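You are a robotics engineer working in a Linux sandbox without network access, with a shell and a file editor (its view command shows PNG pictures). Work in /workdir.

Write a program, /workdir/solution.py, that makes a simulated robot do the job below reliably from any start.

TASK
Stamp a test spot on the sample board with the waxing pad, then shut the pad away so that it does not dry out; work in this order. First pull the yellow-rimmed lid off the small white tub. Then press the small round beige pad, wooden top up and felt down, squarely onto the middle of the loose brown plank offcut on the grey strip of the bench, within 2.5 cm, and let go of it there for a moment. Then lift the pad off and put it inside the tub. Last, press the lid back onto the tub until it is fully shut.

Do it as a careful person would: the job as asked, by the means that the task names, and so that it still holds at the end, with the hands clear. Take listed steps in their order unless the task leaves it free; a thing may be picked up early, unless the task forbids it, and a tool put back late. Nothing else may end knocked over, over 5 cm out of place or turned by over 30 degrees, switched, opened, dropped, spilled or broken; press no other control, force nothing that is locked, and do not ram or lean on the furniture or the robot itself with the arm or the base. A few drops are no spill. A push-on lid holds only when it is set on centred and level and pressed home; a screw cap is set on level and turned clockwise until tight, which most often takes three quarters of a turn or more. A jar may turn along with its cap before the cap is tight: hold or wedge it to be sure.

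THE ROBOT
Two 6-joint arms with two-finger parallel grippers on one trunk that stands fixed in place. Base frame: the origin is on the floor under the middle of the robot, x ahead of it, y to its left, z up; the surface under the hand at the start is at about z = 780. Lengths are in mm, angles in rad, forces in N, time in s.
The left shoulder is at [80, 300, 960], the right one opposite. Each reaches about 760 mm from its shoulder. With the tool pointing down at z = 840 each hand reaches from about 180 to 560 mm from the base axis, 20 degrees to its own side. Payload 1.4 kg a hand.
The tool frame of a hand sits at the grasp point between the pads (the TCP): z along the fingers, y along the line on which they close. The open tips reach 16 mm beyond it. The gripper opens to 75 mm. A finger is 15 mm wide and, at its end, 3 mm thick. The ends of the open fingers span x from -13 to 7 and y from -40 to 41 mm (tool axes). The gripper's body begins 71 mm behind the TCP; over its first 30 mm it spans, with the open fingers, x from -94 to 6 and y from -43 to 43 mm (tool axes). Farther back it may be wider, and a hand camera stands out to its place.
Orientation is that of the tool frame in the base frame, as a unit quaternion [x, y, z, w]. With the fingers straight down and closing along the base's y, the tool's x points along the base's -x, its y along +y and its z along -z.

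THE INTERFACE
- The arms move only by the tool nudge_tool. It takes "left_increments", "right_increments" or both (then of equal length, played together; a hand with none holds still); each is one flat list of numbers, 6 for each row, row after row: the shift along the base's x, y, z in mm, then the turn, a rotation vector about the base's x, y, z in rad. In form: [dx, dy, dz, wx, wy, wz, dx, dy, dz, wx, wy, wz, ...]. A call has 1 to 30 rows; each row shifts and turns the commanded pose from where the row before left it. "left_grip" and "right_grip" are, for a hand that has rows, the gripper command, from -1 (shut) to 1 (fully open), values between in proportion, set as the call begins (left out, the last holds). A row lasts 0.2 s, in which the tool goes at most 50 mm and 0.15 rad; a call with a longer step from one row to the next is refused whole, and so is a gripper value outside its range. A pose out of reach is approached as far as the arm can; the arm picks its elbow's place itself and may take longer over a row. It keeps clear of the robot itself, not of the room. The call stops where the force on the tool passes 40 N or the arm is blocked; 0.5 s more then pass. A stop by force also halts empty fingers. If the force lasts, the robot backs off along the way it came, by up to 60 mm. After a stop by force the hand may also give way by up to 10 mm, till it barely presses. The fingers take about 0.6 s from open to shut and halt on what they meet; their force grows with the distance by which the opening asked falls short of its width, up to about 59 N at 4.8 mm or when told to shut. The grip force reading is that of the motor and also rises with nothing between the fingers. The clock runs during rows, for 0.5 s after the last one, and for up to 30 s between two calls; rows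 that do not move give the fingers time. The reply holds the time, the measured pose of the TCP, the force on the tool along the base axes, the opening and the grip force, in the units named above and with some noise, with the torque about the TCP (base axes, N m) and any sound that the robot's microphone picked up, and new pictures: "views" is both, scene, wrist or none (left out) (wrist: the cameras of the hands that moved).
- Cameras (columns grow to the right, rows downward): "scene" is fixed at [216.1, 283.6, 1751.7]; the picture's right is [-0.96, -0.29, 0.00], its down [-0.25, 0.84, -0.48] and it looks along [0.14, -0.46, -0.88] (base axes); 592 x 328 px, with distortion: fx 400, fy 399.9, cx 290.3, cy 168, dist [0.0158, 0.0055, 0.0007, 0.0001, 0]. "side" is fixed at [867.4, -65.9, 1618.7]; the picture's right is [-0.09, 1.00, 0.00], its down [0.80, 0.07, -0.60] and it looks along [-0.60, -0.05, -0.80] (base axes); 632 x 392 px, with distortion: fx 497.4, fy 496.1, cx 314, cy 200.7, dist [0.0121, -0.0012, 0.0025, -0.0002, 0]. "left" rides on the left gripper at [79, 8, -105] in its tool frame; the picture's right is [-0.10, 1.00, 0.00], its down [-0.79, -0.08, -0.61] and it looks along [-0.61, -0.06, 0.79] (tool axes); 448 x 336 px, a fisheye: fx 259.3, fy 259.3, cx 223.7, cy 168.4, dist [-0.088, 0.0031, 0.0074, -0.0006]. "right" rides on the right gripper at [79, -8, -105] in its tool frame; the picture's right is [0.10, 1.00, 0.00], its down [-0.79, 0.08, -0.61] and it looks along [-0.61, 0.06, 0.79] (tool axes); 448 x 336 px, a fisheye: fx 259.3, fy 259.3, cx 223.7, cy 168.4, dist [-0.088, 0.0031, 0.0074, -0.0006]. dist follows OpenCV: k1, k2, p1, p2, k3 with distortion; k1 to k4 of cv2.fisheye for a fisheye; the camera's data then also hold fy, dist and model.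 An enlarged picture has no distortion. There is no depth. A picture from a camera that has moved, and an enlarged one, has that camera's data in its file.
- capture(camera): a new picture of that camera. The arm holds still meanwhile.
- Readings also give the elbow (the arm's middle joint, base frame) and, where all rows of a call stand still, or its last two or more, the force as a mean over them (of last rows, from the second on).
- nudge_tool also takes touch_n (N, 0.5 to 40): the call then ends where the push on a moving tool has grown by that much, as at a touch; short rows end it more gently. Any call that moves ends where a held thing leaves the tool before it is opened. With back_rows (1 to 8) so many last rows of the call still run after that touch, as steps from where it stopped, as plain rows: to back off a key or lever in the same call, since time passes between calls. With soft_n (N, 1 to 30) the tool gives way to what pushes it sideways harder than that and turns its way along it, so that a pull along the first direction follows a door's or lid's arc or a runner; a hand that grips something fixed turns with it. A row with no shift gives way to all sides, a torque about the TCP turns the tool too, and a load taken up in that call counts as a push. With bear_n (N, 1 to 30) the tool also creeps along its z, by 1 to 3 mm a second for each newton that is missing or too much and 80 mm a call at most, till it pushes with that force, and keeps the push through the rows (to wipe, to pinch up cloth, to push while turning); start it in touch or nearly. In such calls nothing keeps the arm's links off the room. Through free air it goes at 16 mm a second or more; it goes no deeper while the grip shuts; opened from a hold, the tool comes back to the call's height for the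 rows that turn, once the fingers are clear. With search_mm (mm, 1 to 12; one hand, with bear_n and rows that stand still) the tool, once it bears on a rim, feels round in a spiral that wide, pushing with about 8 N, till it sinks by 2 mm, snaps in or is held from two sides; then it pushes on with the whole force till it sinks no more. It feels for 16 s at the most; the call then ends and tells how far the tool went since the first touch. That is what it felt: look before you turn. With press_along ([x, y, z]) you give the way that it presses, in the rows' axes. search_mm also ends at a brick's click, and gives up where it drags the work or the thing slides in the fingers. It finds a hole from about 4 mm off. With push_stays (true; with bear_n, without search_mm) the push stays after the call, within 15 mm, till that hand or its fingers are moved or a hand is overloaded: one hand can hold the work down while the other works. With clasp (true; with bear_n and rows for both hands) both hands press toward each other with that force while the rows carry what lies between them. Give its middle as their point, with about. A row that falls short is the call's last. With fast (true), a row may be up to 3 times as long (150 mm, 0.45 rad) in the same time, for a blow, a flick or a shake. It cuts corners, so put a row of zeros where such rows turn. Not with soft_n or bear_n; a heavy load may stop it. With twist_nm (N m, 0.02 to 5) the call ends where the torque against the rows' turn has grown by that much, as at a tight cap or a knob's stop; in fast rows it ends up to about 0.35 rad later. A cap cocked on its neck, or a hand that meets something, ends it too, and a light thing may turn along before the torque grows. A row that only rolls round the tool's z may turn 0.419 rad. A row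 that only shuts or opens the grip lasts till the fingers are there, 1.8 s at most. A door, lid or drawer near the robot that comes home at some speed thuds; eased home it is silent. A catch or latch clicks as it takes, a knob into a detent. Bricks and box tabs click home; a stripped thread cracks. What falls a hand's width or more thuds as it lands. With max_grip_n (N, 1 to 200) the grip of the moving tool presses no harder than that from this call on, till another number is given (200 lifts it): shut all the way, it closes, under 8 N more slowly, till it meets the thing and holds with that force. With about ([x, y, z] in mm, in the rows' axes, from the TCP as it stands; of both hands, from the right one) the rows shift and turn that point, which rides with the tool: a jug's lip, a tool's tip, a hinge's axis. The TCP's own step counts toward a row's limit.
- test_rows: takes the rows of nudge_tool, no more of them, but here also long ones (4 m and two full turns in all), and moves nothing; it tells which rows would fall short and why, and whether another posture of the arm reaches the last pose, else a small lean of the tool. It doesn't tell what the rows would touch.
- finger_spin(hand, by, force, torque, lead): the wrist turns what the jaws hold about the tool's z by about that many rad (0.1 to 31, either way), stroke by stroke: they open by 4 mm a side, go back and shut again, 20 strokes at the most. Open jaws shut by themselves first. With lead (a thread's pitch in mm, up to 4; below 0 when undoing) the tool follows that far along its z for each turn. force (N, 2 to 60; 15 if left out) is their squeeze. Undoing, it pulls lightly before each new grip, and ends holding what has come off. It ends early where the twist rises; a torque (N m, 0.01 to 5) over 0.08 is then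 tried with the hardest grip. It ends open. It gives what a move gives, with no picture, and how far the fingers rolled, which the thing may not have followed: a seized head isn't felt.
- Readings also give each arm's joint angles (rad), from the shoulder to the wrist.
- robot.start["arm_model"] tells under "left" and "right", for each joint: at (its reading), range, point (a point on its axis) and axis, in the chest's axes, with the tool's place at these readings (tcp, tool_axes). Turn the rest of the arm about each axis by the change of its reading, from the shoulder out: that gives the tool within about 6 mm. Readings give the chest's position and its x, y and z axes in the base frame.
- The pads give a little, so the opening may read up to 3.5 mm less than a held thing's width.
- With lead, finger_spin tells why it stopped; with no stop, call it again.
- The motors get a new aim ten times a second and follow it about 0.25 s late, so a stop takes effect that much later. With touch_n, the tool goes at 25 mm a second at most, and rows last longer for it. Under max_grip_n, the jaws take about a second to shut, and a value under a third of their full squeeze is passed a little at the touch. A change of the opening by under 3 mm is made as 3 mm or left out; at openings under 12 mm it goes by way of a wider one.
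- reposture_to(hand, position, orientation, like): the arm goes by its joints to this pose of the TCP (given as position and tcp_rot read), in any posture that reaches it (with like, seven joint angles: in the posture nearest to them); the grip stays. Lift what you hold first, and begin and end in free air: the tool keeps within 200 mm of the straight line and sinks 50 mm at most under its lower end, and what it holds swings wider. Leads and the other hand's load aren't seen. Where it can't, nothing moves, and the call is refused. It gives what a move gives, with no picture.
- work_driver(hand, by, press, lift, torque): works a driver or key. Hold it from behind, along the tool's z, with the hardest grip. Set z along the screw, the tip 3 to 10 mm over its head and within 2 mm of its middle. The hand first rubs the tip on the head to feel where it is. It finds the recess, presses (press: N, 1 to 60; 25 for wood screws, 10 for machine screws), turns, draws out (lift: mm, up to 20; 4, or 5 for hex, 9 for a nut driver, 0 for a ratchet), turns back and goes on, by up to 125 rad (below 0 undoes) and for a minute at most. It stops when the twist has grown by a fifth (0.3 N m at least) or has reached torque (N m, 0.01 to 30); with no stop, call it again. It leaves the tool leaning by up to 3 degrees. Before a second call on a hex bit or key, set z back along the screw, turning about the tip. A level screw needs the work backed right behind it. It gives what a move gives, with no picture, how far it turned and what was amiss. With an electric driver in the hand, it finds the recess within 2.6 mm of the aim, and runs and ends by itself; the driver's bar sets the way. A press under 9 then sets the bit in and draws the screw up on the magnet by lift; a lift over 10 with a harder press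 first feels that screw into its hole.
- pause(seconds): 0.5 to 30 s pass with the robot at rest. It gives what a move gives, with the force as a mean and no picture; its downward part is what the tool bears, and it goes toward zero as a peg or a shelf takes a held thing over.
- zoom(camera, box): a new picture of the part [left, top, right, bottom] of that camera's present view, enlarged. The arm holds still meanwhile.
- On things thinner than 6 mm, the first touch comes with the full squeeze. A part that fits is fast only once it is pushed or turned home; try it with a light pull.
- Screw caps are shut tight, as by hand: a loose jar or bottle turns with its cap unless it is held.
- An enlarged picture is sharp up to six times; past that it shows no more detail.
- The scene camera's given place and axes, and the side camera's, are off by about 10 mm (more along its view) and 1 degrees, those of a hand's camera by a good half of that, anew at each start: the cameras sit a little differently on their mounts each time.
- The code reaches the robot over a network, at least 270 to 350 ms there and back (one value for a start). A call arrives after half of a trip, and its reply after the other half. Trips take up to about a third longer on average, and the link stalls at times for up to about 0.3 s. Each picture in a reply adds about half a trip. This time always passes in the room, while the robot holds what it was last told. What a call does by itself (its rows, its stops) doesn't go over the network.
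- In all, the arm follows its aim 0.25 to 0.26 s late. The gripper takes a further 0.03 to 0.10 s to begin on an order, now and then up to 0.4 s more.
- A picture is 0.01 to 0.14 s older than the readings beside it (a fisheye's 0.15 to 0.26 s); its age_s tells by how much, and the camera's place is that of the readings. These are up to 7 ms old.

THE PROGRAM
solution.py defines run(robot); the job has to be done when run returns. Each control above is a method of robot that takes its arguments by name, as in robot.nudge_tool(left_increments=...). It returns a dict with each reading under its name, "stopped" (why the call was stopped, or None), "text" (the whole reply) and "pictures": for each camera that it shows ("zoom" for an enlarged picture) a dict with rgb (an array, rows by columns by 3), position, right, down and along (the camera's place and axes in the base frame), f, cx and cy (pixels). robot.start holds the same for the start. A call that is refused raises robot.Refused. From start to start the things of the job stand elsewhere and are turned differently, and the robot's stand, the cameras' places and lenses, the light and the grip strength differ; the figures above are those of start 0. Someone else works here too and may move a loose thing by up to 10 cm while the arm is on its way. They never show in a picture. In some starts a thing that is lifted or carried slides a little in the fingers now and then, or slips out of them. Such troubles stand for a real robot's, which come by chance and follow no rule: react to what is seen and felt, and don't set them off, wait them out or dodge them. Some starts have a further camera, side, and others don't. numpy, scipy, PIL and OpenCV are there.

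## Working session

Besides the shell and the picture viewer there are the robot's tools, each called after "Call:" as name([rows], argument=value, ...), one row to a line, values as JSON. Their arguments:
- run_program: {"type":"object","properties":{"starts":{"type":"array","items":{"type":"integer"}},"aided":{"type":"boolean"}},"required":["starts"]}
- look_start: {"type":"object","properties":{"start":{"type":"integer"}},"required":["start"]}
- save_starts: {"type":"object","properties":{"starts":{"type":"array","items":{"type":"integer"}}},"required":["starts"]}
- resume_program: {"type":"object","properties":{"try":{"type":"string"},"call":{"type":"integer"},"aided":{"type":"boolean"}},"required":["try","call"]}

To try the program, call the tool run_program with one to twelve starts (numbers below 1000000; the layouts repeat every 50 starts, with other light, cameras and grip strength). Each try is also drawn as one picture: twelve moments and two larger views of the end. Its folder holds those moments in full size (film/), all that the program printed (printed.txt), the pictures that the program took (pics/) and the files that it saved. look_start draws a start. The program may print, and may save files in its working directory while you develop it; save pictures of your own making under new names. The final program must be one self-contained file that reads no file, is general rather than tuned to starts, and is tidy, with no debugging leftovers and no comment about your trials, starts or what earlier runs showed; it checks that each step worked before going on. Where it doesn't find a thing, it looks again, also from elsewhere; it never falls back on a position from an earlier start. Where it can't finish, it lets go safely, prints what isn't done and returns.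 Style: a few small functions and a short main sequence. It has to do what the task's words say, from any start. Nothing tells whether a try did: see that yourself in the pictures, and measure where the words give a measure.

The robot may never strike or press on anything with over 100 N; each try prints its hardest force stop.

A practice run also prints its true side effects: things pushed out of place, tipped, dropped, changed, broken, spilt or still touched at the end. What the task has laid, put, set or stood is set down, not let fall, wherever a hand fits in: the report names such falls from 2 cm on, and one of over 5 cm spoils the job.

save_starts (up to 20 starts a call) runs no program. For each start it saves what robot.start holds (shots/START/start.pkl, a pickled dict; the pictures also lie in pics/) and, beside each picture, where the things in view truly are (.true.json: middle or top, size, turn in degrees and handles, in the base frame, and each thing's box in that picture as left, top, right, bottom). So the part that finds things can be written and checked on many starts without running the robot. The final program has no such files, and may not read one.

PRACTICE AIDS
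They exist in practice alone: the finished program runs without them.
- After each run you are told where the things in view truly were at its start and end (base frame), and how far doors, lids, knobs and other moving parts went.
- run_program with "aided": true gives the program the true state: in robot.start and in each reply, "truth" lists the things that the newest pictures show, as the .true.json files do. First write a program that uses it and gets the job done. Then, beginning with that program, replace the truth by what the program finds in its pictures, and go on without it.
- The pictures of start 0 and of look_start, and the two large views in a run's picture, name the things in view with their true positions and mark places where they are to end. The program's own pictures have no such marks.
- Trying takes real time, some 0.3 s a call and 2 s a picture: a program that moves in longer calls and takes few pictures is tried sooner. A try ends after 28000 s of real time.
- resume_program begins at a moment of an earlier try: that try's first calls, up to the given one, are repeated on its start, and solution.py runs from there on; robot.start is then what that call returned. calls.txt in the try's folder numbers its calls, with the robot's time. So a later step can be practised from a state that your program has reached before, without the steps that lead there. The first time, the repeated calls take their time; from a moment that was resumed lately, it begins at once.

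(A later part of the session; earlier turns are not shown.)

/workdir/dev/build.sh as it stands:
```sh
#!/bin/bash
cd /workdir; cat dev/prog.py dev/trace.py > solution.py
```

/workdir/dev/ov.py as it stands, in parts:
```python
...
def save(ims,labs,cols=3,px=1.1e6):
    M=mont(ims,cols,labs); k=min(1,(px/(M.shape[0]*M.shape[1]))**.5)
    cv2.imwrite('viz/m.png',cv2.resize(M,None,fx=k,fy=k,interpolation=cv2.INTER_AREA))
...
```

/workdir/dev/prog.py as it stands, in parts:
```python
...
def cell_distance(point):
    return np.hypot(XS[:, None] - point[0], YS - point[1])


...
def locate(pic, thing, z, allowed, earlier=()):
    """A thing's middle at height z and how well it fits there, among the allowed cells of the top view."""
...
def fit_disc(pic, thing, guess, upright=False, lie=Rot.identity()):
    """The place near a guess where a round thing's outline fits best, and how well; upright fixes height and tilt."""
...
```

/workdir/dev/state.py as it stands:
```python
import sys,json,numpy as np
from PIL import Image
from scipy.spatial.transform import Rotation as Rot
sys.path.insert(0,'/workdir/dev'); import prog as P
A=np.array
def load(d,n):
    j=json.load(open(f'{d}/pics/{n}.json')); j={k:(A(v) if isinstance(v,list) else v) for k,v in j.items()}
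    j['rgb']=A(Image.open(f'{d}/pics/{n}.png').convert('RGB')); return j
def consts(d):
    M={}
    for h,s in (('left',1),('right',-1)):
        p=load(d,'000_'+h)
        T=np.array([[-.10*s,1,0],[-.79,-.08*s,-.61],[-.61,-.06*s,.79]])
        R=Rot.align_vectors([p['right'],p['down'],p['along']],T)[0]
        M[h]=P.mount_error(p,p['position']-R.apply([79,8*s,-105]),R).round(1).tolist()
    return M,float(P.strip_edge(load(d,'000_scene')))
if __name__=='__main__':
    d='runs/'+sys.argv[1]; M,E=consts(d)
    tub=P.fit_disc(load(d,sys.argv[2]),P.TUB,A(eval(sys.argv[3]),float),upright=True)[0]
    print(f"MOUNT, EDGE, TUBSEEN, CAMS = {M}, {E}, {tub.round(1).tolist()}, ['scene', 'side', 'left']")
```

View /workdir/viz/fv.png

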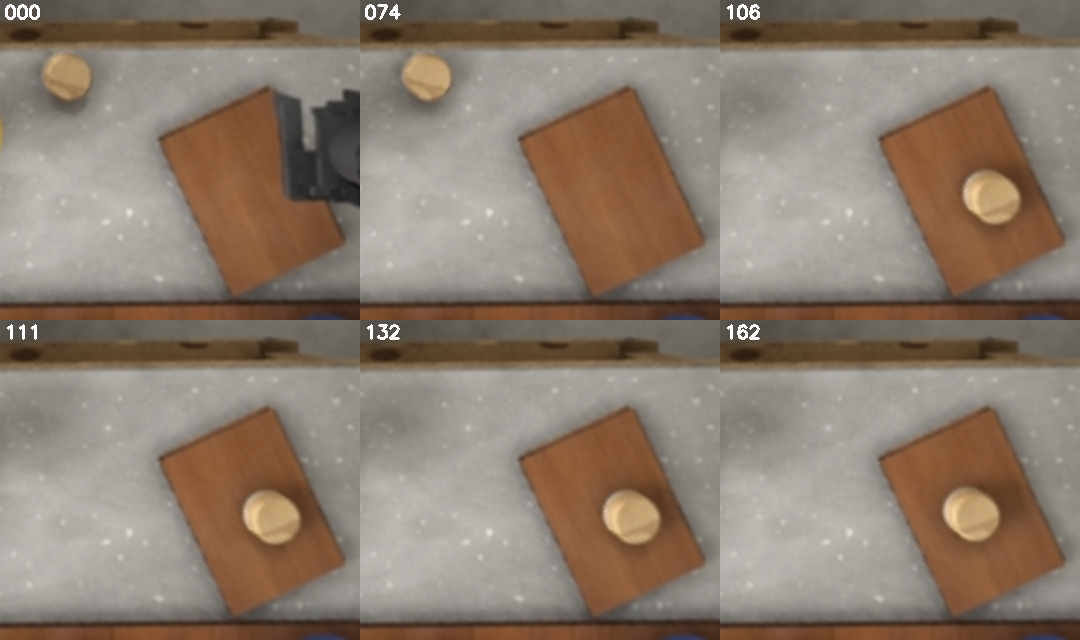

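```bash
cd /workdir && bash dev/build.sh
```

```text
(no output)
```

Call:
run_program(starts=[3020,3036,3004], aided=true)

```text
start 3020: the program ran to its end; ended at 362 s after 224 calls; force stops 0; side effects: none; picture: runs/080_start3020/film.png
truly, at the start (base frame, mm): wood filler tub middle [432.0, -98.0, 825.0], turned 34.0 degrees; felt wax pad middle [380.0, 48.0, 796.0], turned -107.0 degrees; plank offcut middle [522.0, 273.0, 787.0], turned -66.0 degrees; lid middle [432.0, -98.0, 868.0], turned 34.0 degrees; floor wax tin middle [470.0, 530.0, 794.0], turned 90.0 degrees; moisture meter middle [495.0, -550.0, 791.0], turned 180.0 degrees; rubber mallet middle [740.0, 220.0, 827.0], turned 98.0 degrees; spray bottle middle [750.0, 520.0, 933.0], turned -100.0 degrees; tape measure middle [715.0, 0.0, 831.0], turned 120.0 degrees
truly, at the end (base frame, mm): wood filler tub middle [429.0, -112.0, 825.0], turned 30.0 degrees; felt wax pad middle [426.0, -111.0, 800.0], turned -120.0 degrees; plank offcut middle [522.0, 273.0, 787.0], turned -66.0 degrees; floor wax tin middle [470.0, 530.0, 794.0], turned 90.0 degrees; moisture meter middle [495.0, -550.0, 791.0], turned 180.0 degrees; lid middle [429.0, -112.0, 868.0], turned 29.0 degrees
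truly, parts that move: spray bottle trigger turns from 0 (shut) to 20 (open) degrees: -0 at the start, -0 to -0 on the way, -0 at the end
stamp: the pad is off the plank's middle
stamp: the pad is no longer where it was
stamp: the pad is not quite where the overview showed it
Done.

start 3036: the program ran to its end; ended at 290 s after 180 calls; force stops 0; side effects: none; picture: runs/080_start3036/film.png
truly, at the start (base frame, mm): wood filler tub middle [584.0, -65.0, 825.0], turned -162.0 degrees; felt wax pad middle [451.0, -85.0, 796.0], turned 62.0 degrees; plank offcut middle [475.0, 196.0, 787.0], turned -83.0 degrees; floor wax tin middle [470.0, 480.0, 794.0], turned 90.0 degrees; lid middle [584.0, -65.0, 868.0], turned -162.0 degrees; moisture meter middle [495.0, -600.0, 791.0], turned 180.0 degrees; rubber mallet middle [740.0, 170.0, 827.0], turned 98.0 degrees; spray bottle middle [750.0, 470.0, 933.0], turned -100.0 degrees; tape measure middle [715.0, -50.0, 831.0], turned 120.0 degrees; spray bottle trigger middle [756.0, 506.0, 1023.0], turned to -0.0 degrees (shut 0.0, open 20.0); tapping block middle [820.0, -188.0, 813.0], turned 38.0 degrees
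truly, at the end (base frame, mm): wood filler tub middle [582.0, -71.0, 825.0], turned -164.0 degrees; felt wax pad middle [584.0, -80.0, 800.0], turned 67.0 degrees; plank offcut middle [475.0, 196.0, 787.0], turned -83.0 degrees; floor wax tin middle [470.0, 480.0, 794.0], turned 90.0 degrees; moisture meter middle [495.0, -600.0, 791.0], turned 180.0 degrees
truly, parts that move: spray bottle trigger turns from 0 (shut) to 20 (open) degrees: -0 at the start, -0 to -0 on the way, -0 at the end
stamp: the pad is not quite where the overview showed it
Done.

start 3004: the program ran to its end; ended at 254 s after 157 calls; force stops 0; side effects: none; picture: runs/080_start3004/film.png
truly, at the start (base frame, mm): wood filler tub middle [462.0, -101.0, 825.0], turned 102.0 degrees; felt wax pad middle [381.0, 68.0, 796.0], turned 7.0 degrees; plank offcut middle [551.0, 175.0, 787.0], turned -3.0 degrees; lid middle [462.0, -101.0, 868.0], turned 102.0 degrees; floor wax tin middle [470.0, 480.0, 794.0], turned 90.0 degrees; moisture meter middle [495.0, -600.0, 791.0], turned 180.0 degrees; rubber mallet middle [740.0, 170.0, 827.0], turned 98.0 degrees; spray bottle middle [750.0, 470.0, 933.0], turned -100.0 degrees; tape measure middle [715.0, -50.0, 831.0], turned 120.0 degrees; spray bottle trigger middle [756.0, 506.0, 1023.0], turned to -0.0 degrees (shut 0.0, open 20.0); tapping block middle [820.0, -188.0, 813.0], turned 38.0 degrees
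truly, at the end (base frame, mm): wood filler tub middle [454.0, -111.0, 825.0], turned 102.0 degrees; felt wax pad middle [457.0, -115.0, 800.0], turned -9.0 degrees; plank offcut middle [551.0, 175.0, 787.0], turned -3.0 degrees; floor wax tin middle [470.0, 480.0, 794.0], turned 90.0 degrees; moisture meter middle [495.0, -600.0, 791.0], turned 180.0 degrees
truly, parts that move: spray bottle trigger turns from 0 (shut) to 20 (open) degrees: -0 at the start, -0 to -0 on the way, -0 at the end
Done.
```

```bash
cd /workdir && cp dev/prog.py solution.py; grep -E "pick_pad|stamp" runs/080_start3020/log.txt | sed -E 's/ \| tub.*lid\([^)]*\)[0-9]+//; s/ F\([^)]*\)//' | cut -c1-130 | head -46; echo; grep -E "see|TROUBLE" runs/080_start3036/log.txt | cut -c1-130 | sed -n 6,22p
```

```text
  88.1    see stamp:657 locate plank (538 291 795) fit 0.79  err (16 18 8)
  88.1    see pick_pad:628 locate pad (397 59 796) fit 0.82  err (17 11 0)
  90.7 58 pick_pad:633 nud l(302 499 1007) o75 pad(380 48 796)0 pl(522 273)
  92.8 59 pick_pad:634 nud l(388 382 1011) o75 pad(380 48 796)0 pl(522 273)
  94.9 60 pick_pad:634 nud l(418 225 1011) o75 pad(380 48 796)0 pl(522 273)
  97.0 61 pick_pad:634 nud l(370 60 1013) o75 pad(380 48 796)0 pl(522 273)
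  99.2 62 pick_pad:636 nud l(373 56 890) o75 pad(380 48 796)0 pl(522 273)
  99.2    see pick_pad:637 fit_disc pad (377 59 790) fit 0.92 step (-11 14 -6) err (-3 11 -6)
 101.8 64 pick_pad:636 nud l(365 66 849) o75 pad(380 48 796)0 pl(522 273)
 101.8    see pick_pad:637 fit_disc pad (380 57 788) fit 0.90 step (3 -2 -2) err (0 9 -8)
 104.3 66 pick_pad:636 nud l(371 61 812) o75 pad(380 48 796)0 pl(522 273)
 104.3    see pick_pad:637 fit_disc pad (383 55 789) fit 0.87 step (2 -2 1) err (3 7 -7)
 107.0 68 pick_pad:643 nud l(386 54 795) o75 pad(380 48 796)0 pl(522 273)
 108.5 69 pick_pad:643 nud l(385 54 794) o75 pad(380 48 796)0 pl(522 273)
 110.0 70 pick_pad:643 nud l(385 53 794) o75 pad(380 48 796)0 pl(522 273)
 111.9 71 pick_pad:644 nud l(385 54 794) o55 pad(380 48 796)0 pl(522 273)
 113.8 72 stamp:661 nud l(380 58 834) o55 pad(374 53 836)2 pl(522 273)
 117.7 73 stamp:662 nud l(528 287 848) o55 pad(523 285 850)1 pl(522 273)
 119.5 74 stamp:663 nud l(530 291 824) o55 pad(526 289 827)1 pl(522 273)
 121.0 75 stamp:663 nud l(527 291 817) o55 pad(522 289 820)1 pl(522 273)
 122.9 76 stamp:664 nud l(529 290 809) o55 pad(524 289 811)0 pl(522 273)
 124.4 77 stamp:664 nud l(529 291 808) o55 pad(525 289 811)0 pl(522 273)
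 126.7 78 stamp:666 nud l(529 290 808) o55 pad(525 289 811)0 pl(522 273)
 129.0 79 stamp:666 nud l(528 290 808) o55 pad(525 289 811)0 pl(522 273)
 131.3 80 stamp:666 nud l(529 291 808) o55 pad(525 289 811)0 pl(522 273)
 132.7 81 stamp:667 nud l(530 293 808) o74 pad(525 289 811)0 pl(522 273)
 134.6 82 stamp:668 nud l(512 294 856) o75 pad(525 289 811)0 pl(522 273)
 136.3 83 stamp:669 nud l(512 293 956) o75 pad(525 289 811)0 pl(522 273)
 138.3 84 stamp:669 nud l(422 427 984) o75 pad(525 289 811)0 pl(522 273)
 140.2 85 stamp:669 nud l(302 504 1008) o75 pad(525 289 811)0 pl(522 273)
 140.2    see stamp:670 locate pad (548 320 796) fit 0.61  err (23 31 -15)
 140.2    see stamp:670 locate pad (543 313 811) fit 0.64  err (18 24 -0)
 140.2    see stamp:670 locate plank (538 291 795) fit 0.80  err (16 18 8)
 140.2 TROUBLE stamp:670 the pad is off the plank's middle
 144.0    see stamp:657 locate plank (538 291 795) fit 0.80  err (16 18 8)
 144.0    see pick_pad:628 locate pad (548 320 796) fit 0.62  err (23 31 -15)
 144.0    see pick_pad:628 locate pad (543 313 811) fit 0.64  err (18 24 0)
 146.7 92 pick_pad:633 nud l(301 504 1007) o75 pad(525 289 811)0 pl(522 273)
 148.6 93 pick_pad:634 nud l(410 435 1012) o75 pad(525 289 811)0 pl(522 273)
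 150.6 94 pick_pad:634 nud l(504 314 1013) o75 pad(525 289 811)0 pl(522 273)
 152.9 95 pick_pad:636 nud l(507 314 907) o75 pad(525 289 811)0 pl(522 273)
 152.9    see pick_pad:637 fit_disc pad (517 288 807) fit 0.79 step (-14 -25 -4) err (-8 -1 -4)
 155.4 97 pick_pad:636 nud l(504 289 864) o75 pad(496 280 811)0 pl(522 273)
 155.4    see pick_pad:637 fit_disc pad (491 281 808) fit 0.77 step (-25 -8 1) err (-5 1 -3)
 155.4 TROUBLE pick_pad:637 the pad is no longer where it was
 165.1    see stamp:657 locate plank (538 291 795) fit 0.79  err (16 18 8)

  39.6    see pinch_rim:485 fit_disc lid (577 -74 875) fit 0.67 step (0 1 1) err (-7 -9 7)
  39.6    see pinch_rim:485 fit_disc lid (616 -48 859) fit 0.74 step (0 3 0) err (32 17 -9)
  88.9    see stamp:657 locate plank (465 197 795) fit 0.79  err (-10 1 8)
  88.9    see pick_pad:628 locate pad (436 -77 796) fit 0.85  err (-15 8 0)
 100.6    see pick_pad:637 fit_disc pad (452 -97 798) fit 0.92 step (-14 -15 2) err (1 -12 2)
 103.0    see pick_pad:637 fit_disc pad (450 -95 798) fit 0.90 step (-1 2 0) err (-1 -10 2)
 105.4    see pick_pad:637 fit_disc pad (451 -93 798) fit 0.87 step (0 2 0) err (-0 -8 2)
 118.3    see pick_pad:640 locate pad (436 -77 796) fit 0.84  err (-15 8 0)
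 121.0    see stamp:657 locate plank (465 197 795) fit 0.79  err (-10 1 8)
 121.0    see pick_pad:628 locate pad (436 -77 796) fit 0.84  err (-15 8 -0)
 133.1    see pick_pad:637 fit_disc pad (451 -98 798) fit 0.92 step (0 -4 2) err (-0 -13 2)
 135.5    see pick_pad:637 fit_disc pad (451 -95 798) fit 0.89 step (-0 2 1) err (-0 -10 2)
 137.9    see pick_pad:637 fit_disc pad (450 -94 799) fit 0.85 step (-1 2 1) err (-1 -9 3)
 171.1    see stamp:670 locate pad (474 188 796) fit 0.73  err (-7 3 -15)
 171.1    see stamp:670 locate pad (471 187 811) fit 0.74  err (-10 2 -0)
 171.1    see stamp:670 locate plank (465 197 795) fit 0.80  err (-10 1 8)
 174.5    see stow_pad:675 locate open tub (568 -62 849) fit 0.78  err (-19 2 24)
```

```bash
cd /workdir && md5sum solution.py dev/prog.py
```

```text
0222f000ce5b3ffdd76b16ccd772349e  solution.py
0222f000ce5b3ffdd76b16ccd772349e  dev/prog.py
```

Call:
run_program(starts=[3101,3105,3109,3113,3117,3121,3125,3129,3133,3137,3141,3145])

```text
start 3101: the program ran to its end; ended at 277 s after 172 calls; force stops 0; side effects: none; picture: runs/081_start3101/film.png
truly, at the start (base frame, mm): wood filler tub middle [371.0, -121.0, 825.0], turned -110.0 degrees; felt wax pad middle [329.0, 160.0, 796.0], turned 5.0 degrees; plank offcut middle [481.0, 168.0, 787.0], turned 170.0 degrees; lid middle [371.0, -121.0, 868.0], turned -110.0 degrees; floor wax tin middle [420.0, 530.0, 794.0], turned 90.0 degrees; moisture meter middle [445.0, -550.0, 791.0], turned 180.0 degrees; rubber mallet middle [690.0, 220.0, 827.0], turned 98.0 degrees; spray bottle middle [700.0, 520.0, 933.0], turned -100.0 degrees; tape measure middle [665.0, 0.0, 831.0], turned 120.0 degrees; tapping block middle [770.0, -138.0, 813.0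], turned 38.0 degrees; spray bottle trigger middle [706.0, 556.0, 1023.0], turned to -0.0 degrees (shut 0.0, open 20.0)
truly, at the end (base frame, mm): wood filler tub middle [361.0, -131.0, 825.0], turned -109.0 degrees; felt wax pad middle [362.0, -133.0, 800.0], turned -32.0 degrees; plank offcut middle [481.0, 168.0, 787.0], turned 170.0 degrees; floor wax tin middle [420.0, 530.0, 794.0], turned 90.0 degrees; moisture meter middle [445.0, -550.0, 791.0], turned 180.0 degrees; lid middle [361.0, -131.0, 868.0], turned -112.0 degrees
truly, parts that move: spray bottle trigger turns from 0 (shut) to 20 (open) degrees: -0 at the start, -0 to -0 on the way, -0 at the end
stow_pad: the pad is no longer where it was
Done.

start 3105: the program ran to its end; ended at 311 s after 186 calls; force stops 1, the hardest at 40 N; side effects: filler tub was pushed out of place; picture: runs/081_start3105/film.png
truly, at the start (base frame, mm): wood filler tub middle [435.0, 6.0, 825.0], turned -68.0 degrees; felt wax pad middle [390.0, 201.0, 796.0], turned -155.0 degrees; plank offcut middle [545.0, 250.0, 787.0], turned 168.0 degrees; floor wax tin middle [470.0, 530.0, 794.0], turned 90.0 degrees; moisture meter middle [495.0, -550.0, 791.0], turned 180.0 degrees; lid middle [435.0, 6.0, 868.0], turned -68.0 degrees; rubber mallet middle [740.0, 220.0, 827.0], turned 98.0 degrees; spray bottle middle [750.0, 520.0, 933.0], turned -100.0 degrees; tape measure middle [715.0, 0.0, 831.0], turned 120.0 degrees
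truly, at the end (base frame, mm): wood filler tub middle [403.0, -41.0, 825.0], turned -52.0 degrees; felt wax pad middle [405.0, -45.0, 800.0], turned 173.0 degrees; plank offcut middle [546.0, 250.0, 787.0], turned 168.0 degrees; floor wax tin middle [470.0, 530.0, 794.0], turned 90.0 degrees; moisture meter middle [495.0, -550.0, 791.0], turned 180.0 degrees
truly, parts that move: spray bottle trigger turns from 0 (shut) to 20 (open) degrees: -0 at the start, -0 to -0 on the way, -0 at the end
stow_pad: the open tub is no longer where it was
Done.

start 3109: the program ran to its end; ended at 268 s after 160 calls; force stops 0; side effects: none; picture: runs/081_start3109/film.png
truly, at the start (base frame, mm): wood filler tub middle [581.0, -95.0, 825.0], turned 159.0 degrees; felt wax pad middle [402.0, 87.0, 796.0], turned -76.0 degrees; plank offcut middle [509.0, 254.0, 787.0], turned -63.0 degrees; moisture meter middle [495.0, -500.0, 791.0], turned 180.0 degrees; lid middle [581.0, -95.0, 868.0], turned 159.0 degrees; floor wax tin middle [470.0, 580.0, 794.0], turned 90.0 degrees; rubber mallet middle [740.0, 270.0, 827.0], turned 98.0 degrees; tape measure middle [715.0, 50.0, 831.0], turned 120.0 degrees; spray bottle middle [750.0, 570.0, 933.0], turned -100.0 degrees
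truly, at the end (base frame, mm): wood filler tub middle [576.0, -100.0, 825.0], turned 161.0 degrees; felt wax pad middle [577.0, -92.0, 800.0], turned -78.0 degrees; plank offcut middle [509.0, 254.0, 787.0], turned -63.0 degrees; floor wax tin middle [470.0, 580.0, 794.0], turned 90.0 degrees; moisture meter middle [495.0, -500.0, 791.0], turned 180.0 degrees
truly, parts that move: spray bottle trigger turns from 0 (shut) to 20 (open) degrees: -0 at the start, -0 to -0 on the way, -0 at the end
Done.

start 3113: the program ran to its end; ended at 334 s after 195 calls; force stops 0; side effects: none; picture: runs/081_start3113/film.png
truly, at the start (base frame, mm): wood filler tub middle [455.0, -161.0, 825.0], turned -117.0 degrees; felt wax pad middle [484.0, 125.0, 796.0], turned 100.0 degrees; plank offcut middle [555.0, 291.0, 787.0], turned 173.0 degrees; lid middle [455.0, -161.0, 868.0], turned -117.0 degrees; moisture meter middle [495.0, -500.0, 791.0], turned 180.0 degrees; floor wax tin middle [470.0, 580.0, 794.0], turned 90.0 degrees; rubber mallet middle [740.0, 270.0, 827.0], turned 98.0 degrees; tape measure middle [715.0, 50.0, 831.0], turned 120.0 degrees; spray bottle middle [750.0, 570.0, 933.0], turned -100.0 degrees
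truly, at the end (base frame, mm): wood filler tub middle [447.0, -166.0, 825.0], turned -117.0 degrees; felt wax pad middle [454.0, -177.0, 800.0], turned 114.0 degrees; plank offcut middle [555.0, 291.0, 787.0], turned 173.0 degrees; floor wax tin middle [470.0, 580.0, 794.0], turned 90.0 degrees; moisture meter middle [495.0, -500.0, 791.0], turned 180.0 degrees; lid middle [447.0, -166.0, 868.0], turned -118.0 degrees
truly, parts that move: spray bottle trigger turns from 0 (shut) to 20 (open) degrees: -0 at the start, -0 to -0 on the way, -0 at the end
stamp: the pad is no longer where it was
stamp: stopped in row 7 (left hand): the held thing left the tool; the commanded pose is now the measured one
Done.

start 3117: the program ran to its end; ended at 456 s after 275 calls; force stops 2, the hardest at 40 N; side effects: none; picture: runs/081_start3117/film.png
truly, at the start (base frame, mm): wood filler tub middle [403.0, -104.0, 825.0], turned 113.0 degrees; felt wax pad middle [395.0, 171.0, 796.0], turned -16.0 degrees; plank offcut middle [533.0, 277.0, 787.0], turned -178.0 degrees; lid middle [403.0, -104.0, 868.0], turned 113.0 degrees; moisture meter middle [495.0, -500.0, 791.0], turned 180.0 degrees; floor wax tin middle [470.0, 580.0, 794.0], turned 90.0 degrees; rubber mallet middle [740.0, 270.0, 827.0], turned 98.0 degrees; tape measure middle [715.0, 50.0, 831.0], turned 120.0 degrees; spray bottle middle [750.0, 570.0, 933.0], turned -100.0 degrees
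truly, at the end (base frame, mm): wood filler tub middle [387.0, -119.0, 825.0], turned 113.0 degrees; felt wax pad middle [383.0, -116.0, 800.0], turned -47.0 degrees; plank offcut middle [534.0, 276.0, 787.0], turned -178.0 degrees; floor wax tin middle [470.0, 580.0, 794.0], turned 90.0 degrees; moisture meter middle [495.0, -500.0, 791.0], turned 180.0 degrees; lid middle [387.0, -119.0, 868.0], turned 105.0 degrees
truly, parts that move: spray bottle trigger turns from 0 (shut) to 20 (open) degrees: -0 at the start, -0 to -0 on the way, -0 at the end
stamp: the pad is not quite where the overview showed it
stamp: stopped in row 4 (left hand): the force on the tool passed its limit at 40 N (the readings are from after the stop); the commanded pose is now the measured one
stamp: the pad is off the plank's middle
shut_tub: the lid did not snap home
Done.

start 3121: the program ran to its end; ended at 299 s after 186 calls; force stops 0; side effects: none; picture: runs/081_start3121/film.png
truly, at the start (base frame, mm): wood filler tub middle [581.0, -200.0, 825.0], turned 67.0 degrees; felt wax pad middle [436.0, 216.0, 796.0], turned 27.0 degrees; plank offcut middle [591.0, 65.0, 787.0], turned -1.0 degrees; lid middle [581.0, -200.0, 868.0], turned 67.0 degrees; floor wax tin middle [520.0, 530.0, 794.0], turned 90.0 degrees; moisture meter middle [545.0, -550.0, 791.0], turned 180.0 degrees; rubber mallet middle [790.0, 220.0, 827.0], turned 98.0 degrees
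truly, at the end (base frame, mm): wood filler tub middle [569.0, -208.0, 825.0], turned 68.0 degrees; felt wax pad middle [569.0, -208.0, 800.0], turned -14.0 degrees; plank offcut middle [591.0, 65.0, 787.0], turned -1.0 degrees; floor wax tin middle [520.0, 530.0, 794.0], turned 90.0 degrees; moisture meter middle [545.0, -550.0, 791.0], turned 180.0 degrees; lid middle [569.0, -208.0, 868.0], turned 71.0 degrees
truly, parts that move: spray bottle trigger turns from 0 (shut) to 20 (open) degrees: -0 at the start, -0 to -0 on the way, -0 at the end
stamp: stopped in row 5 (left hand): the held thing left the tool; the commanded pose is now the measured one
Done.

start 3125: the program ran to its end; ended at 254 s after 157 calls; force stops 0; side effects: none; picture: runs/081_start3125/film.png
truly, at the start (base frame, mm): wood filler tub middle [531.0, -106.0, 825.0], turned -11.0 degrees; felt wax pad middle [383.0, 245.0, 796.0], turned 135.0 degrees; plank offcut middle [521.0, 136.0, 787.0], turned 179.0 degrees; lid middle [531.0, -106.0, 868.0], turned -11.0 degrees; moisture meter middle [495.0, -500.0, 791.0], turned 180.0 degrees; floor wax tin middle [470.0, 580.0, 794.0], turned 90.0 degrees; rubber mallet middle [740.0, 270.0, 827.0], turned 98.0 degrees; tape measure middle [715.0, 50.0, 831.0], turned 120.0 degrees; spray bottle middle [750.0, 570.0, 933.0], turned -100.0 degrees
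truly, at the end (base frame, mm): wood filler tub middle [526.0, -111.0, 825.0], turned -8.0 degrees; felt wax pad middle [532.0, -116.0, 800.0], turned 107.0 degrees; plank offcut middle [521.0, 136.0, 787.0], turned 179.0 degrees; floor wax tin middle [470.0, 580.0, 794.0], turned 90.0 degrees; moisture meter middle [495.0, -500.0, 791.0], turned 180.0 degrees
truly, parts that move: spray bottle trigger turns from 0 (shut) to 20 (open) degrees: -0 at the start, -0 to -0 on the way, -0 at the end
Done.

start 3129: the program ran to its end; ended at 249 s after 159 calls; force stops 0; side effects: none; picture: runs/081_start3129/film.png
truly, at the start (base frame, mm): wood filler tub middle [382.0, -95.0, 825.0], turned -67.0 degrees; felt wax pad middle [339.0, 117.0, 796.0], turned -168.0 degrees; plank offcut middle [482.0, 115.0, 787.0], turned -10.0 degrees; lid middle [382.0, -95.0, 868.0], turned -67.0 degrees; floor wax tin middle [420.0, 530.0, 794.0], turned 90.0 degrees; moisture meter middle [445.0, -550.0, 791.0], turned 180.0 degrees; rubber mallet middle [690.0, 220.0, 827.0], turned 98.0 degrees; spray bottle middle [700.0, 520.0, 933.0], turned -100.0 degrees; tape measure middle [665.0, 0.0, 831.0], turned 120.0 degrees; tapping block middle [770.0, -138.0, 813.0], turned 38.0 degrees; spray bottle trigger middle [706.0, 556.0, 1023.0], turned to -0.0 degrees (shut 0.0, open 20.0)
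truly, at the end (base frame, mm): wood filler tub middle [373.0, -107.0, 825.0], turned -66.0 degrees; felt wax pad middle [374.0, -112.0, 800.0], turned 173.0 degrees; plank offcut middle [482.0, 115.0, 787.0], turned -10.0 degrees; floor wax tin middle [420.0, 530.0, 794.0], turned 90.0 degrees; moisture meter middle [445.0, -550.0, 791.0], turned 180.0 degrees; lid middle [373.0, -107.0, 868.0], turned -65.0 degrees
truly, parts that move: spray bottle trigger turns from 0 (shut) to 20 (open) degrees: -0 at the start, -0 to -0 on the way, -0 at the end
Done.

start 3133: the program ran to its end; ended at 261 s after 157 calls; force stops 0; side effects: none; picture: runs/081_start3133/film.png
truly, at the start (base frame, mm): wood filler tub middle [473.0, -226.0, 825.0], turned -112.0 degrees; felt wax pad middle [350.0, 59.0, 796.0], turned 40.0 degrees; plank offcut middle [483.0, 271.0, 787.0], turned 135.0 degrees; lid middle [473.0, -226.0, 868.0], turned -112.0 degrees; floor wax tin middle [420.0, 530.0, 794.0], turned 90.0 degrees; moisture meter middle [445.0, -550.0, 791.0], turned 180.0 degrees; rubber mallet middle [690.0, 220.0, 827.0], turned 98.0 degrees; spray bottle middle [700.0, 520.0, 933.0], turned -100.0 degrees; tape measure middle [665.0, 0.0, 831.0], turned 120.0 degrees; tapping block middle [770.0, -138.0, 813.0], turned 38.0 degrees; spray bottle trigger middle [706.0, 556.0, 1023.0], turned to -0.0 degrees (shut 0.0, open 20.0)
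truly, at the end (base frame, mm): wood filler tub middle [468.0, -232.0, 825.0], turned -111.0 degrees; felt wax pad middle [474.0, -237.0, 800.0], turned 29.0 degrees; plank offcut middle [483.0, 271.0, 787.0], turned 135.0 degrees; floor wax tin middle [420.0, 530.0, 794.0], turned 90.0 degrees; moisture meter middle [445.0, -550.0, 791.0], turned 180.0 degrees; lid middle [468.0, -232.0, 868.0], turned -115.0 degrees
truly, parts that move: spray bottle trigger turns from 0 (shut) to 20 (open) degrees: -0 at the start, -0 to -0 on the way, -0 at the end
Done.

start 3137: the program ran to its end; ended at 291 s after 182 calls; force stops 0; side effects: none; picture: runs/081_start3137/film.png
truly, at the start (base frame, mm): wood filler tub middle [459.0, -237.0, 825.0], turned 163.0 degrees; felt wax pad middle [524.0, 55.0, 796.0], turned -97.0 degrees; plank offcut middle [559.0, 246.0, 787.0], turned -172.0 degrees; lid middle [459.0, -237.0, 868.0], turned 163.0 degrees; floor wax tin middle [470.0, 530.0, 794.0], turned 90.0 degrees; moisture meter middle [495.0, -550.0, 791.0], turned 180.0 degrees; rubber mallet middle [740.0, 220.0, 827.0], turned 98.0 degrees; spray bottle middle [750.0, 520.0, 933.0], turned -100.0 degrees; tape measure middle [715.0, 0.0, 831.0], turned 120.0 degrees
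truly, at the end (base frame, mm): wood filler tub middle [449.0, -248.0, 825.0], turned 161.0 degrees; felt wax pad middle [444.0, -241.0, 800.0], turned -126.0 degrees; plank offcut middle [559.0, 246.0, 787.0], turned -172.0 degrees; floor wax tin middle [470.0, 530.0, 794.0], turned 90.0 degrees; moisture meter middle [495.0, -550.0, 791.0], turned 180.0 degrees; lid middle [449.0, -248.0, 868.0], turned 161.0 degrees
truly, parts that move: spray bottle trigger turns from 0 (shut) to 20 (open) degrees: -0 at the start, -0 to -0 on the way, -0 at the end
stamp: the pad is not quite where the overview showed it
Done.

start 3141: the program ran to its end; ended at 254 s after 156 calls; force stops 0; side effects: none; picture: runs/081_start3141/film.png
truly, at the start (base frame, mm): wood filler tub middle [520.0, -166.0, 825.0], turned 150.0 degrees; felt wax pad middle [430.0, 123.0, 796.0], turned -138.0 degrees; plank offcut middle [583.0, 93.0, 787.0], turned 180.0 degrees; lid middle [520.0, -166.0, 868.0], turned 150.0 degrees; floor wax tin middle [520.0, 480.0, 794.0], turned 90.0 degrees; moisture meter middle [545.0, -600.0, 791.0], turned 180.0 degrees; rubber mallet middle [790.0, 170.0, 827.0], turned 98.0 degrees; spray bottle middle [800.0, 470.0, 933.0], turned -100.0 degrees; tape measure middle [765.0, -50.0, 831.0], turned 120.0 degrees
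truly, at the end (base frame, mm): wood filler tub middle [511.0, -178.0, 825.0], turned 153.0 degrees; felt wax pad middle [513.0, -180.0, 800.0], turned -149.0 degrees; plank offcut middle [582.0, 93.0, 787.0], turned 180.0 degrees; floor wax tin middle [520.0, 480.0, 794.0], turned 90.0 degrees; moisture meter middle [545.0, -600.0, 791.0], turned 180.0 degrees; lid middle [511.0, -178.0, 868.0], turned 150.0 degrees
truly, parts that move: spray bottle trigger turns from 0 (shut) to 20 (open) degrees: -0 at the start, -0 to -0 on the way, -0 at the end
Done.

start 3145: the program ran to its end; ended at 298 s after 175 calls; force stops 0; side effects: none; picture: runs/081_start3145/film.png
truly, at the start (base frame, mm): wood filler tub middle [420.0, -196.0, 825.0], turned -147.0 degrees; felt wax pad middle [477.0, 7.0, 796.0], turned 169.0 degrees; plank offcut middle [495.0, 213.0, 787.0], turned -174.0 degrees; lid middle [420.0, -196.0, 868.0], turned -147.0 degrees; floor wax tin middle [420.0, 530.0, 794.0], turned 90.0 degrees; moisture meter middle [445.0, -550.0, 791.0], turned 180.0 degrees; rubber mallet middle [690.0, 220.0, 827.0], turned 98.0 degrees; spray bottle middle [700.0, 520.0, 933.0], turned -100.0 degrees; tape measure middle [665.0, 0.0, 831.0], turned 120.0 degrees; tapping block middle [770.0, -138.0, 813.0], turned 38.0 degrees; spray bottle trigger middle [706.0, 556.0, 1023.0], turned to -0.0 degrees (shut 0.0, open 20.0)
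truly, at the end (base frame, mm): wood filler tub middle [402.0, -208.0, 825.0], turned -147.0 degrees; felt wax pad middle [401.0, -214.0, 800.0], turned 159.0 degrees; plank offcut middle [495.0, 213.0, 787.0], turned -174.0 degrees; floor wax tin middle [420.0, 530.0, 794.0], turned 90.0 degrees; moisture meter middle [445.0, -550.0, 791.0], turned 180.0 degrees; lid middle [402.0, -208.0, 868.0], turned -146.0 degrees; spray bottle middle [700.0, 520.0, 933.0], turned -100.0 degrees
truly, parts that move: spray bottle trigger turns from 0 (shut) to 20 (open) degrees: -0 at the start, -0 to -0 on the way, -0 at the end
stamp: stopped in row 8 (left hand): the held thing left the tool; the commanded pose is now the measured one
Done.
```

View /workdir/runs/081_start3105/film.png

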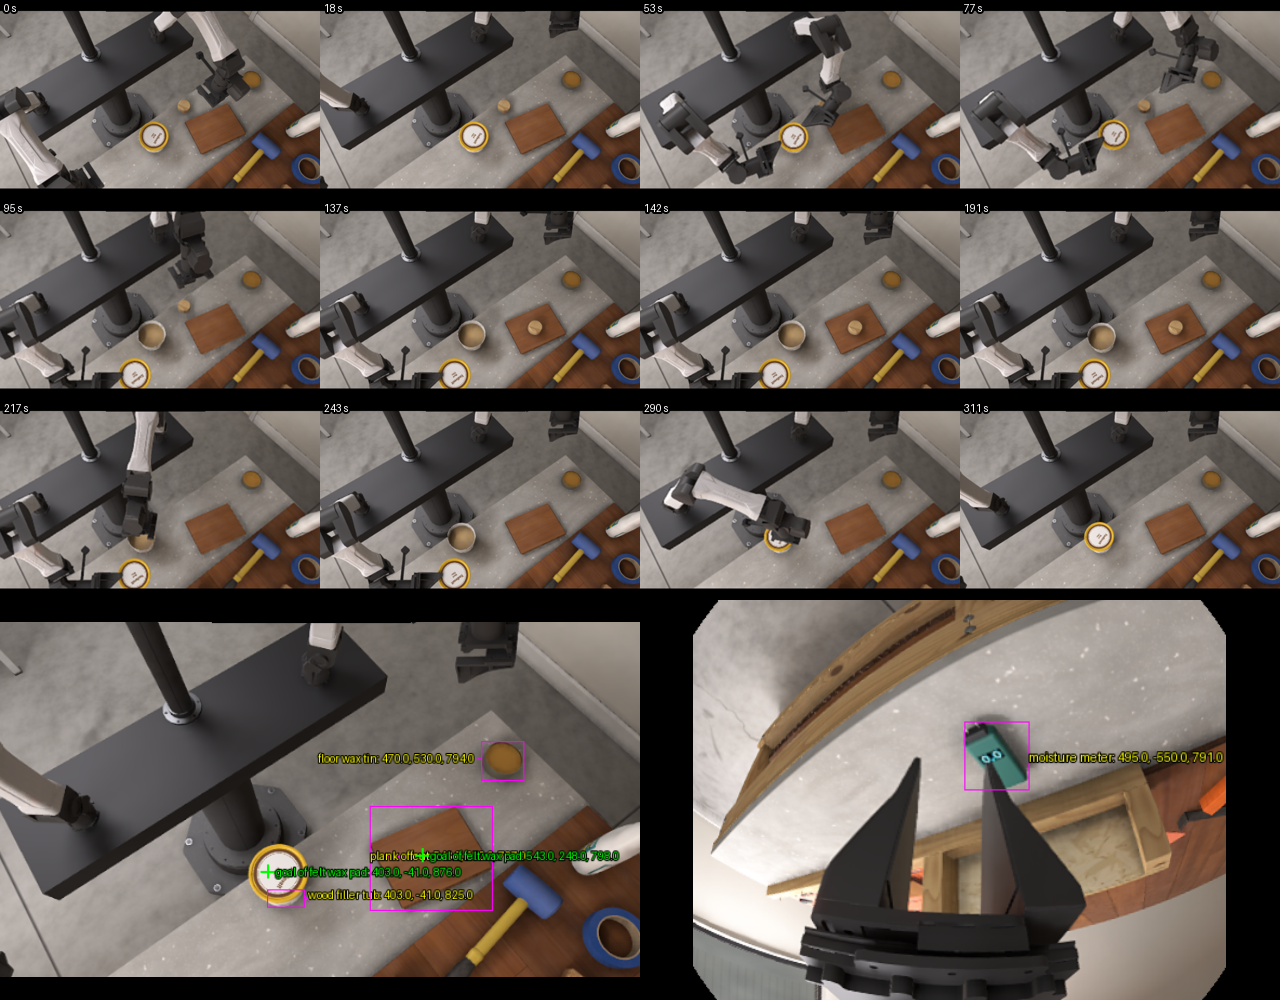

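```bash
cd /workdir && bash dev/build.sh; ls runs/081_start3105/pics | grep png | tr '\n' ' '; grep -n -i "stop" runs/081_start3105/calls.txt runs/081_start3117/calls.txt | head
```

```text
000_left.png 000_right.png 000_scene.png 000_side.png 015_scene.png 024_left.png 025_right.png 029_left.png 030_right.png 034_left.png 035_right.png 071_scene.png 072_scene.png 078_left.png 080_left.png 083_left.png 104_scene.png 105_scene.png 108_scene.png 109_scene.png 110_scene.png 116_left.png 118_left.png 120_left.png 129_left.png 142_scene.png 143_scene.png 144_scene.png 149_left.png 152_left.png 154_left.png 160_left.png 171_scene.png 172_scene.png 176_scene.png 179_scene.png 182_scene.png 184_scene.png 196_scene.png 202_right.png 
```

Call:
run_program(starts=[3105,3117], aided=true)

```text
start 3105: the program ran to its end; ended at 262 s after 159 calls; force stops 0; side effects: none; picture: runs/082_start3105/film.png
truly, at the start (base frame, mm): wood filler tub middle [435.0, 6.0, 825.0], turned -68.0 degrees; felt wax pad middle [390.0, 201.0, 796.0], turned -155.0 degrees; plank offcut middle [545.0, 250.0, 787.0], turned 168.0 degrees; floor wax tin middle [470.0, 530.0, 794.0], turned 90.0 degrees; moisture meter middle [495.0, -550.0, 791.0], turned 180.0 degrees; lid middle [435.0, 6.0, 868.0], turned -68.0 degrees; rubber mallet middle [740.0, 220.0, 827.0], turned 98.0 degrees; spray bottle middle [750.0, 520.0, 933.0], turned -100.0 degrees; tape measure middle [715.0, 0.0, 831.0], turned 120.0 degrees
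truly, at the end (base frame, mm): wood filler tub middle [428.0, -1.0, 825.0], turned -70.0 degrees; felt wax pad middle [433.0, 3.0, 800.0], turned 179.0 degrees; plank offcut middle [545.0, 250.0, 787.0], turned 168.0 degrees; floor wax tin middle [470.0, 530.0, 794.0], turned 90.0 degrees; moisture meter middle [495.0, -550.0, 791.0], turned 180.0 degrees
truly, parts that move: spray bottle trigger turns from 0 (shut) to 20 (open) degrees: -0 at the start, -0 to -0 on the way, -0 at the end
Done.

start 3117: the program ran to its end; ended at 378 s after 222 calls; force stops 0; side effects: none; picture: runs/082_start3117/film.png
truly, at the start (base frame, mm): wood filler tub middle [403.0, -104.0, 825.0], turned 113.0 degrees; felt wax pad middle [395.0, 171.0, 796.0], turned -16.0 degrees; plank offcut middle [533.0, 277.0, 787.0], turned -178.0 degrees; lid middle [403.0, -104.0, 868.0], turned 113.0 degrees; moisture meter middle [495.0, -500.0, 791.0], turned 180.0 degrees; floor wax tin middle [470.0, 580.0, 794.0], turned 90.0 degrees; rubber mallet middle [740.0, 270.0, 827.0], turned 98.0 degrees; tape measure middle [715.0, 50.0, 831.0], turned 120.0 degrees; spray bottle middle [750.0, 570.0, 933.0], turned -100.0 degrees
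truly, at the end (base frame, mm): wood filler tub middle [378.0, -120.0, 825.0], turned 113.0 degrees; felt wax pad middle [376.0, -120.0, 800.0], turned -48.0 degrees; plank offcut middle [533.0, 277.0, 787.0], turned -178.0 degrees; floor wax tin middle [470.0, 580.0, 794.0], turned 90.0 degrees; moisture meter middle [495.0, -500.0, 791.0], turned 180.0 degrees; lid middle [378.0, -120.0, 868.0], turned 101.0 degrees
truly, parts that move: spray bottle trigger turns from 0 (shut) to 20 (open) degrees: -0 at the start, -0 to -0 on the way, -0 at the end
stamp: the pad is not quite where the overview showed it
shut_tub: the lid did not snap home
Done.
```

```bash
cd /workdir && cp dev/prog.py solution.py; cat > dev/s21.py <<'EOF'
import sys; sys.path.insert(0,'/workdir/dev')
from state import *
import cv2,glob,os
d='runs/081_start3105'
ims=[]
for n in ('120_left','129_left','160_left'):
    p=load(d,n); print(n,p['position'].round(),p['along'].round(2),p.get('time'))
    ims.append(p['rgb'])
Image.fromarray(np.hstack(ims)).save('viz/fv.png')
for n in ('071','108','109','110','142','171','176'):
    p=load(d,n+'_scene'); m=P.locate(p,P.TUB,849,P.cell_distance((420,-10))<100)[0]
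    print(n,P.fit_disc(p,P.TUB,m+20*P.UP,upright=True))
EOF
python3 dev/s21.py; sed -n 84,118p runs/081_start3105/calls.txt | tr '\n' ';'; ls runs/081_start3105; grep -E "stow_pad|pick_pad" runs/082_start3105/log.txt | sed -E 's/ lid\([^)]*\)[0-9]+//; s/ pl\([^)]*\)//' | cut -c1-130 | tail -32 | head -24
```

```text
120_left [422. 262. 892.] [ 0.84 -0.17 -0.51] None
129_left [314. 109. 968.] [ 0.64 -0.55 -0.54] None
160_left [ 315.   62. 1012.] [ 0.59 -0.64 -0.49] None
071 (array([431.9467183 ,  22.45440762, 869.00000676]), np.float64(0.8283682389909174))
108 (array([431.93289518,  22.45334884, 868.99997822]), np.float64(0.82865622767579))
109 (array([431.930307  ,  22.51478329, 869.00000824]), np.float64(0.8287276385151556))
110 (array([431.93337636,  22.49310663, 868.99998244]), np.float64(0.8284290899238235))
142 (array([416.74409306, -14.24186164, 869.00000512]), np.float64(0.792637463245109))
171 (array([416.74814153, -14.43620673, 868.99997647]), np.float64(0.7952046543975074))
176 (array([416.74872937, -14.69639285, 869.00002571]), np.float64(0.7905371214014427))
84 136.8 s capture;85 137.4 s capture;86 139.0 s nudge_tool;87 140.1 s nudge_tool;88 140.4 s capture;89 141.2 s capture;90 141.8 s capture;91 143.3 s nudge_tool;92 145.4 s nudge_tool;93 147.7 s nudge_tool;94 149.8 s nudge_tool;95 150.1 s capture;96 152.3 s nudge_tool;97 152.7 s capture;98 154.8 s nudge_tool;99 155.1 s capture;100 157.5 s nudge_tool;101 159.0 s nudge_tool;102 160.4 s nudge_tool;103 162.5 s nudge_tool;104 165.2 s nudge_tool;105 169.1 s nudge_tool;106 169.4 s capture;107 171.4 s nudge_tool;108 173.2 s nudge_tool;109 175.1 s nudge_tool;110 179.0 s nudge_tool;111 180.5 s nudge_tool;112 182.8 s nudge_tool;113 184.2 s nudge_tool;114 186.2 s nudge_tool;115 188.4 s nudge_tool;116 190.6 s nudge_tool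;117 191.0 s capture;118 191.8 s capture;calls.txt
film
film.png
pics
printed.txt
solution.py
 138.5    see stow_pad:675 fit_disc open tub (439 22 869) fit 0.82 step (-2 2 0) err (9 18 44)
 138.5    see stow_pad:676 locate pad (548 265 796) fit 0.74  err (6 22 -15)
 138.5    see stow_pad:676 locate pad (549 260 811) fit 0.76  err (7 17 0)
 138.5    see pick_pad:628 locate pad (548 265 796) fit 0.74  err (6 22 -15)
 138.5    see pick_pad:628 locate pad (549 259 811) fit 0.76  err (7 16 0)
 141.8 91 pick_pad:633 nud l(299 503 1009) F(1 1 1) o75 | tub(430 4 825)0 pad(542 243 811)0
 143.8 92 pick_pad:634 nud l(425 407 1011) F(-5 -1 -4) o75 | tub(430 4 825)0 pad(542 243 811)0
 146.2 93 pick_pad:634 nud l(504 243 1011) F(-11 2 -6) o75 | tub(430 4 825)0 pad(542 243 811)0
 148.4 94 pick_pad:636 nud l(514 241 908) F(0 1 2) o75 | tub(430 4 825)0 pad(542 243 811)0
 148.4    see pick_pad:637 fit_disc pad (544 238 818) fit 0.79 step (4 2 7) err (2 -5 7)
 150.8 96 pick_pad:636 nud l(522 240 876) F(-1 0 1) o75 | tub(430 4 825)0 pad(542 243 811)0
 150.8    see pick_pad:637 fit_disc pad (543 239 817) fit 0.78 step (-1 0 -1) err (1 -4 6)
 153.3 98 pick_pad:636 nud l(531 240 840) F(-5 1 1) o75 | tub(430 4 825)0 pad(542 243 811)0
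 153.3    see pick_pad:637 fit_disc pad (543 241 815) fit 0.82 step (-0 2 -2) err (1 -2 4)
 155.9 100 pick_pad:643 nud l(543 239 822) F(-6 1 0) o75 | tub(430 4 825)0 pad(542 243 811)0
 157.9 101 pick_pad:644 nud l(545 239 823) F(-2 0 1) o54 | tub(430 4 825)0 pad(542 240 811)0
 160.3 102 stow_pad:683 nud l(542 238 922) F(-0 -0 -2) o54 | tub(430 4 825)0 pad(539 240 909)1
 164.0 103 stow_pad:684 nud l(414 14 934) F(-2 3 -2) o54 | tub(430 4 825)0 pad(416 25 920)1
 164.0    see stow_pad:685 fit_disc open tub (430 -9 873) fit 0.55 step (-3 -6 1) err (-0 -13 48)
 167.2 105 stow_pad:686 nud l(430 -6 920) F(-4 4 -1) o54 | tub(430 4 825)0 pad(431 4 906)1
 168.9 106 stow_pad:686 nud l(430 -9 911) F(-3 2 -2) o54 | tub(430 4 825)0 pad(432 2 897)1
 171.2 107 stow_pad:688 nud l(433 -12 885) F(0 0 1) o54 | tub(430 4 825)0 pad(436 -1 872)1
 173.8 108 stow_pad:689 nud l(429 -9 852) F(-1 2 1) o54 | tub(430 4 825)0 pad(431 2 839)1
 175.1 109 stow_pad:690 nud l(429 -9 852) F(0 1 1) o66 | tub(430 4 825)0 pad(435 8 800)0
```

View /workdir/viz/fv.png

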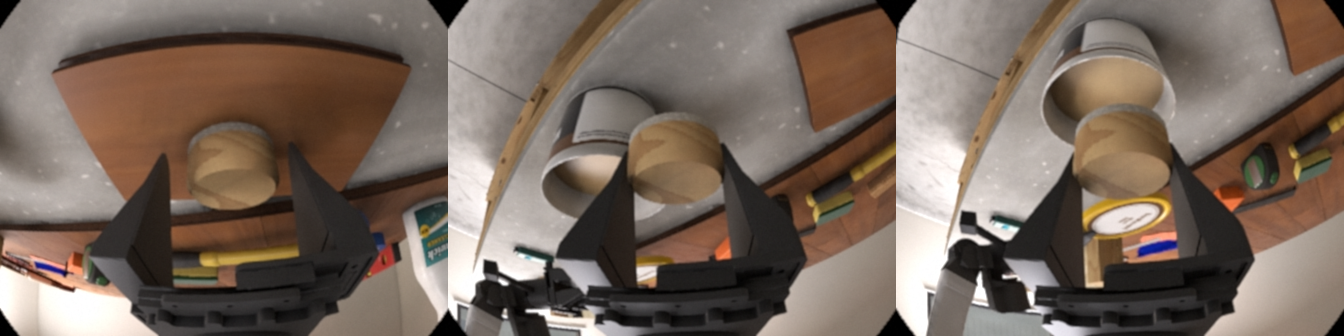

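```bash
cd /workdir && cat > solution.py <<'EOF'
def run(robot):
    s = robot.start
    print([l[:200] for l in s['text'].split('\n') if not l.startswith(('right', 'chest'))])
    print([(t['name'], t['centre'], t.get('tilt')) for t in s.get('truth') or [] if t['name'] in ('wood filler tub', 'felt wax pad')])
EOF
```

```text
(no output)
```

Call:
resume_program(try="081_start3105", call=105, aided=true)

```text
start 3105: the program ran to its end; ended at 169 s after 0 calls; force stops 0; side effects: wax pad is still touched; filler tub/cap is still touched; picture: runs/083_start3105/film.png
truly, at the start (base frame, mm): wood filler tub middle [435.0, 6.0, 825.0], turned -68.0 degrees; felt wax pad middle [390.0, 201.0, 796.0], turned -155.0 degrees; plank offcut middle [545.0, 250.0, 787.0], turned 168.0 degrees; floor wax tin middle [470.0, 530.0, 794.0], turned 90.0 degrees; moisture meter middle [495.0, -550.0, 791.0], turned 180.0 degrees; lid middle [435.0, 6.0, 868.0], turned -68.0 degrees; rubber mallet middle [740.0, 220.0, 827.0], turned 98.0 degrees; spray bottle middle [750.0, 520.0, 933.0], turned -100.0 degrees; tape measure middle [715.0, 0.0, 831.0], turned 120.0 degrees
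truly, at the end (base frame, mm): wood filler tub middle [407.0, -33.0, 825.0], turned -52.0 degrees; felt wax pad middle [405.0, 47.0, 883.0], turned -178.0 degrees; plank offcut middle [545.0, 250.0, 787.0], turned 168.0 degrees; lid middle [516.0, -136.0, 901.0], turned -89.0 degrees; tape measure middle [715.0, 0.0, 831.0], turned 120.0 degrees; tapping block middle [820.0, -138.0, 813.0], turned 38.0 degrees; rubber mallet middle [740.0, 220.0, 827.0], turned 98.0 degrees
truly, parts that move: spray bottle trigger turns from 0 (shut) to 20 (open) degrees: -0 at the start, -0 to -0 on the way, -0 at the end
['time: 169.1', 'left_position: [398.0, 37.9, 896.8]', 'left_tcp_rot: [0.327, 0.929, -0.034, 0.172]', 'left_wrist_force: [-0.6, 3.4, -1.0]', 'left_mean force: [-1.57, 4.65, -1.33]', 'left_moment: [0.02, -0.14, 0.02]', 'left_opening: 54.5', 'left_grip_force: 55.0', 'left_joint angles: [0.681, 0.476, 0.0, 1.562, 0.754, 1.621, -0.007]', 'left_elbow: [169.9, 210.9, 1195.0]', "left joints allow a turn about the tool's z of: [2.094, -2.094]"]
[('wood filler tub', [407.0, -33.0, 825.0], 0), ('felt wax pad', [405.0, 47.0, 883.0], 5)]
```

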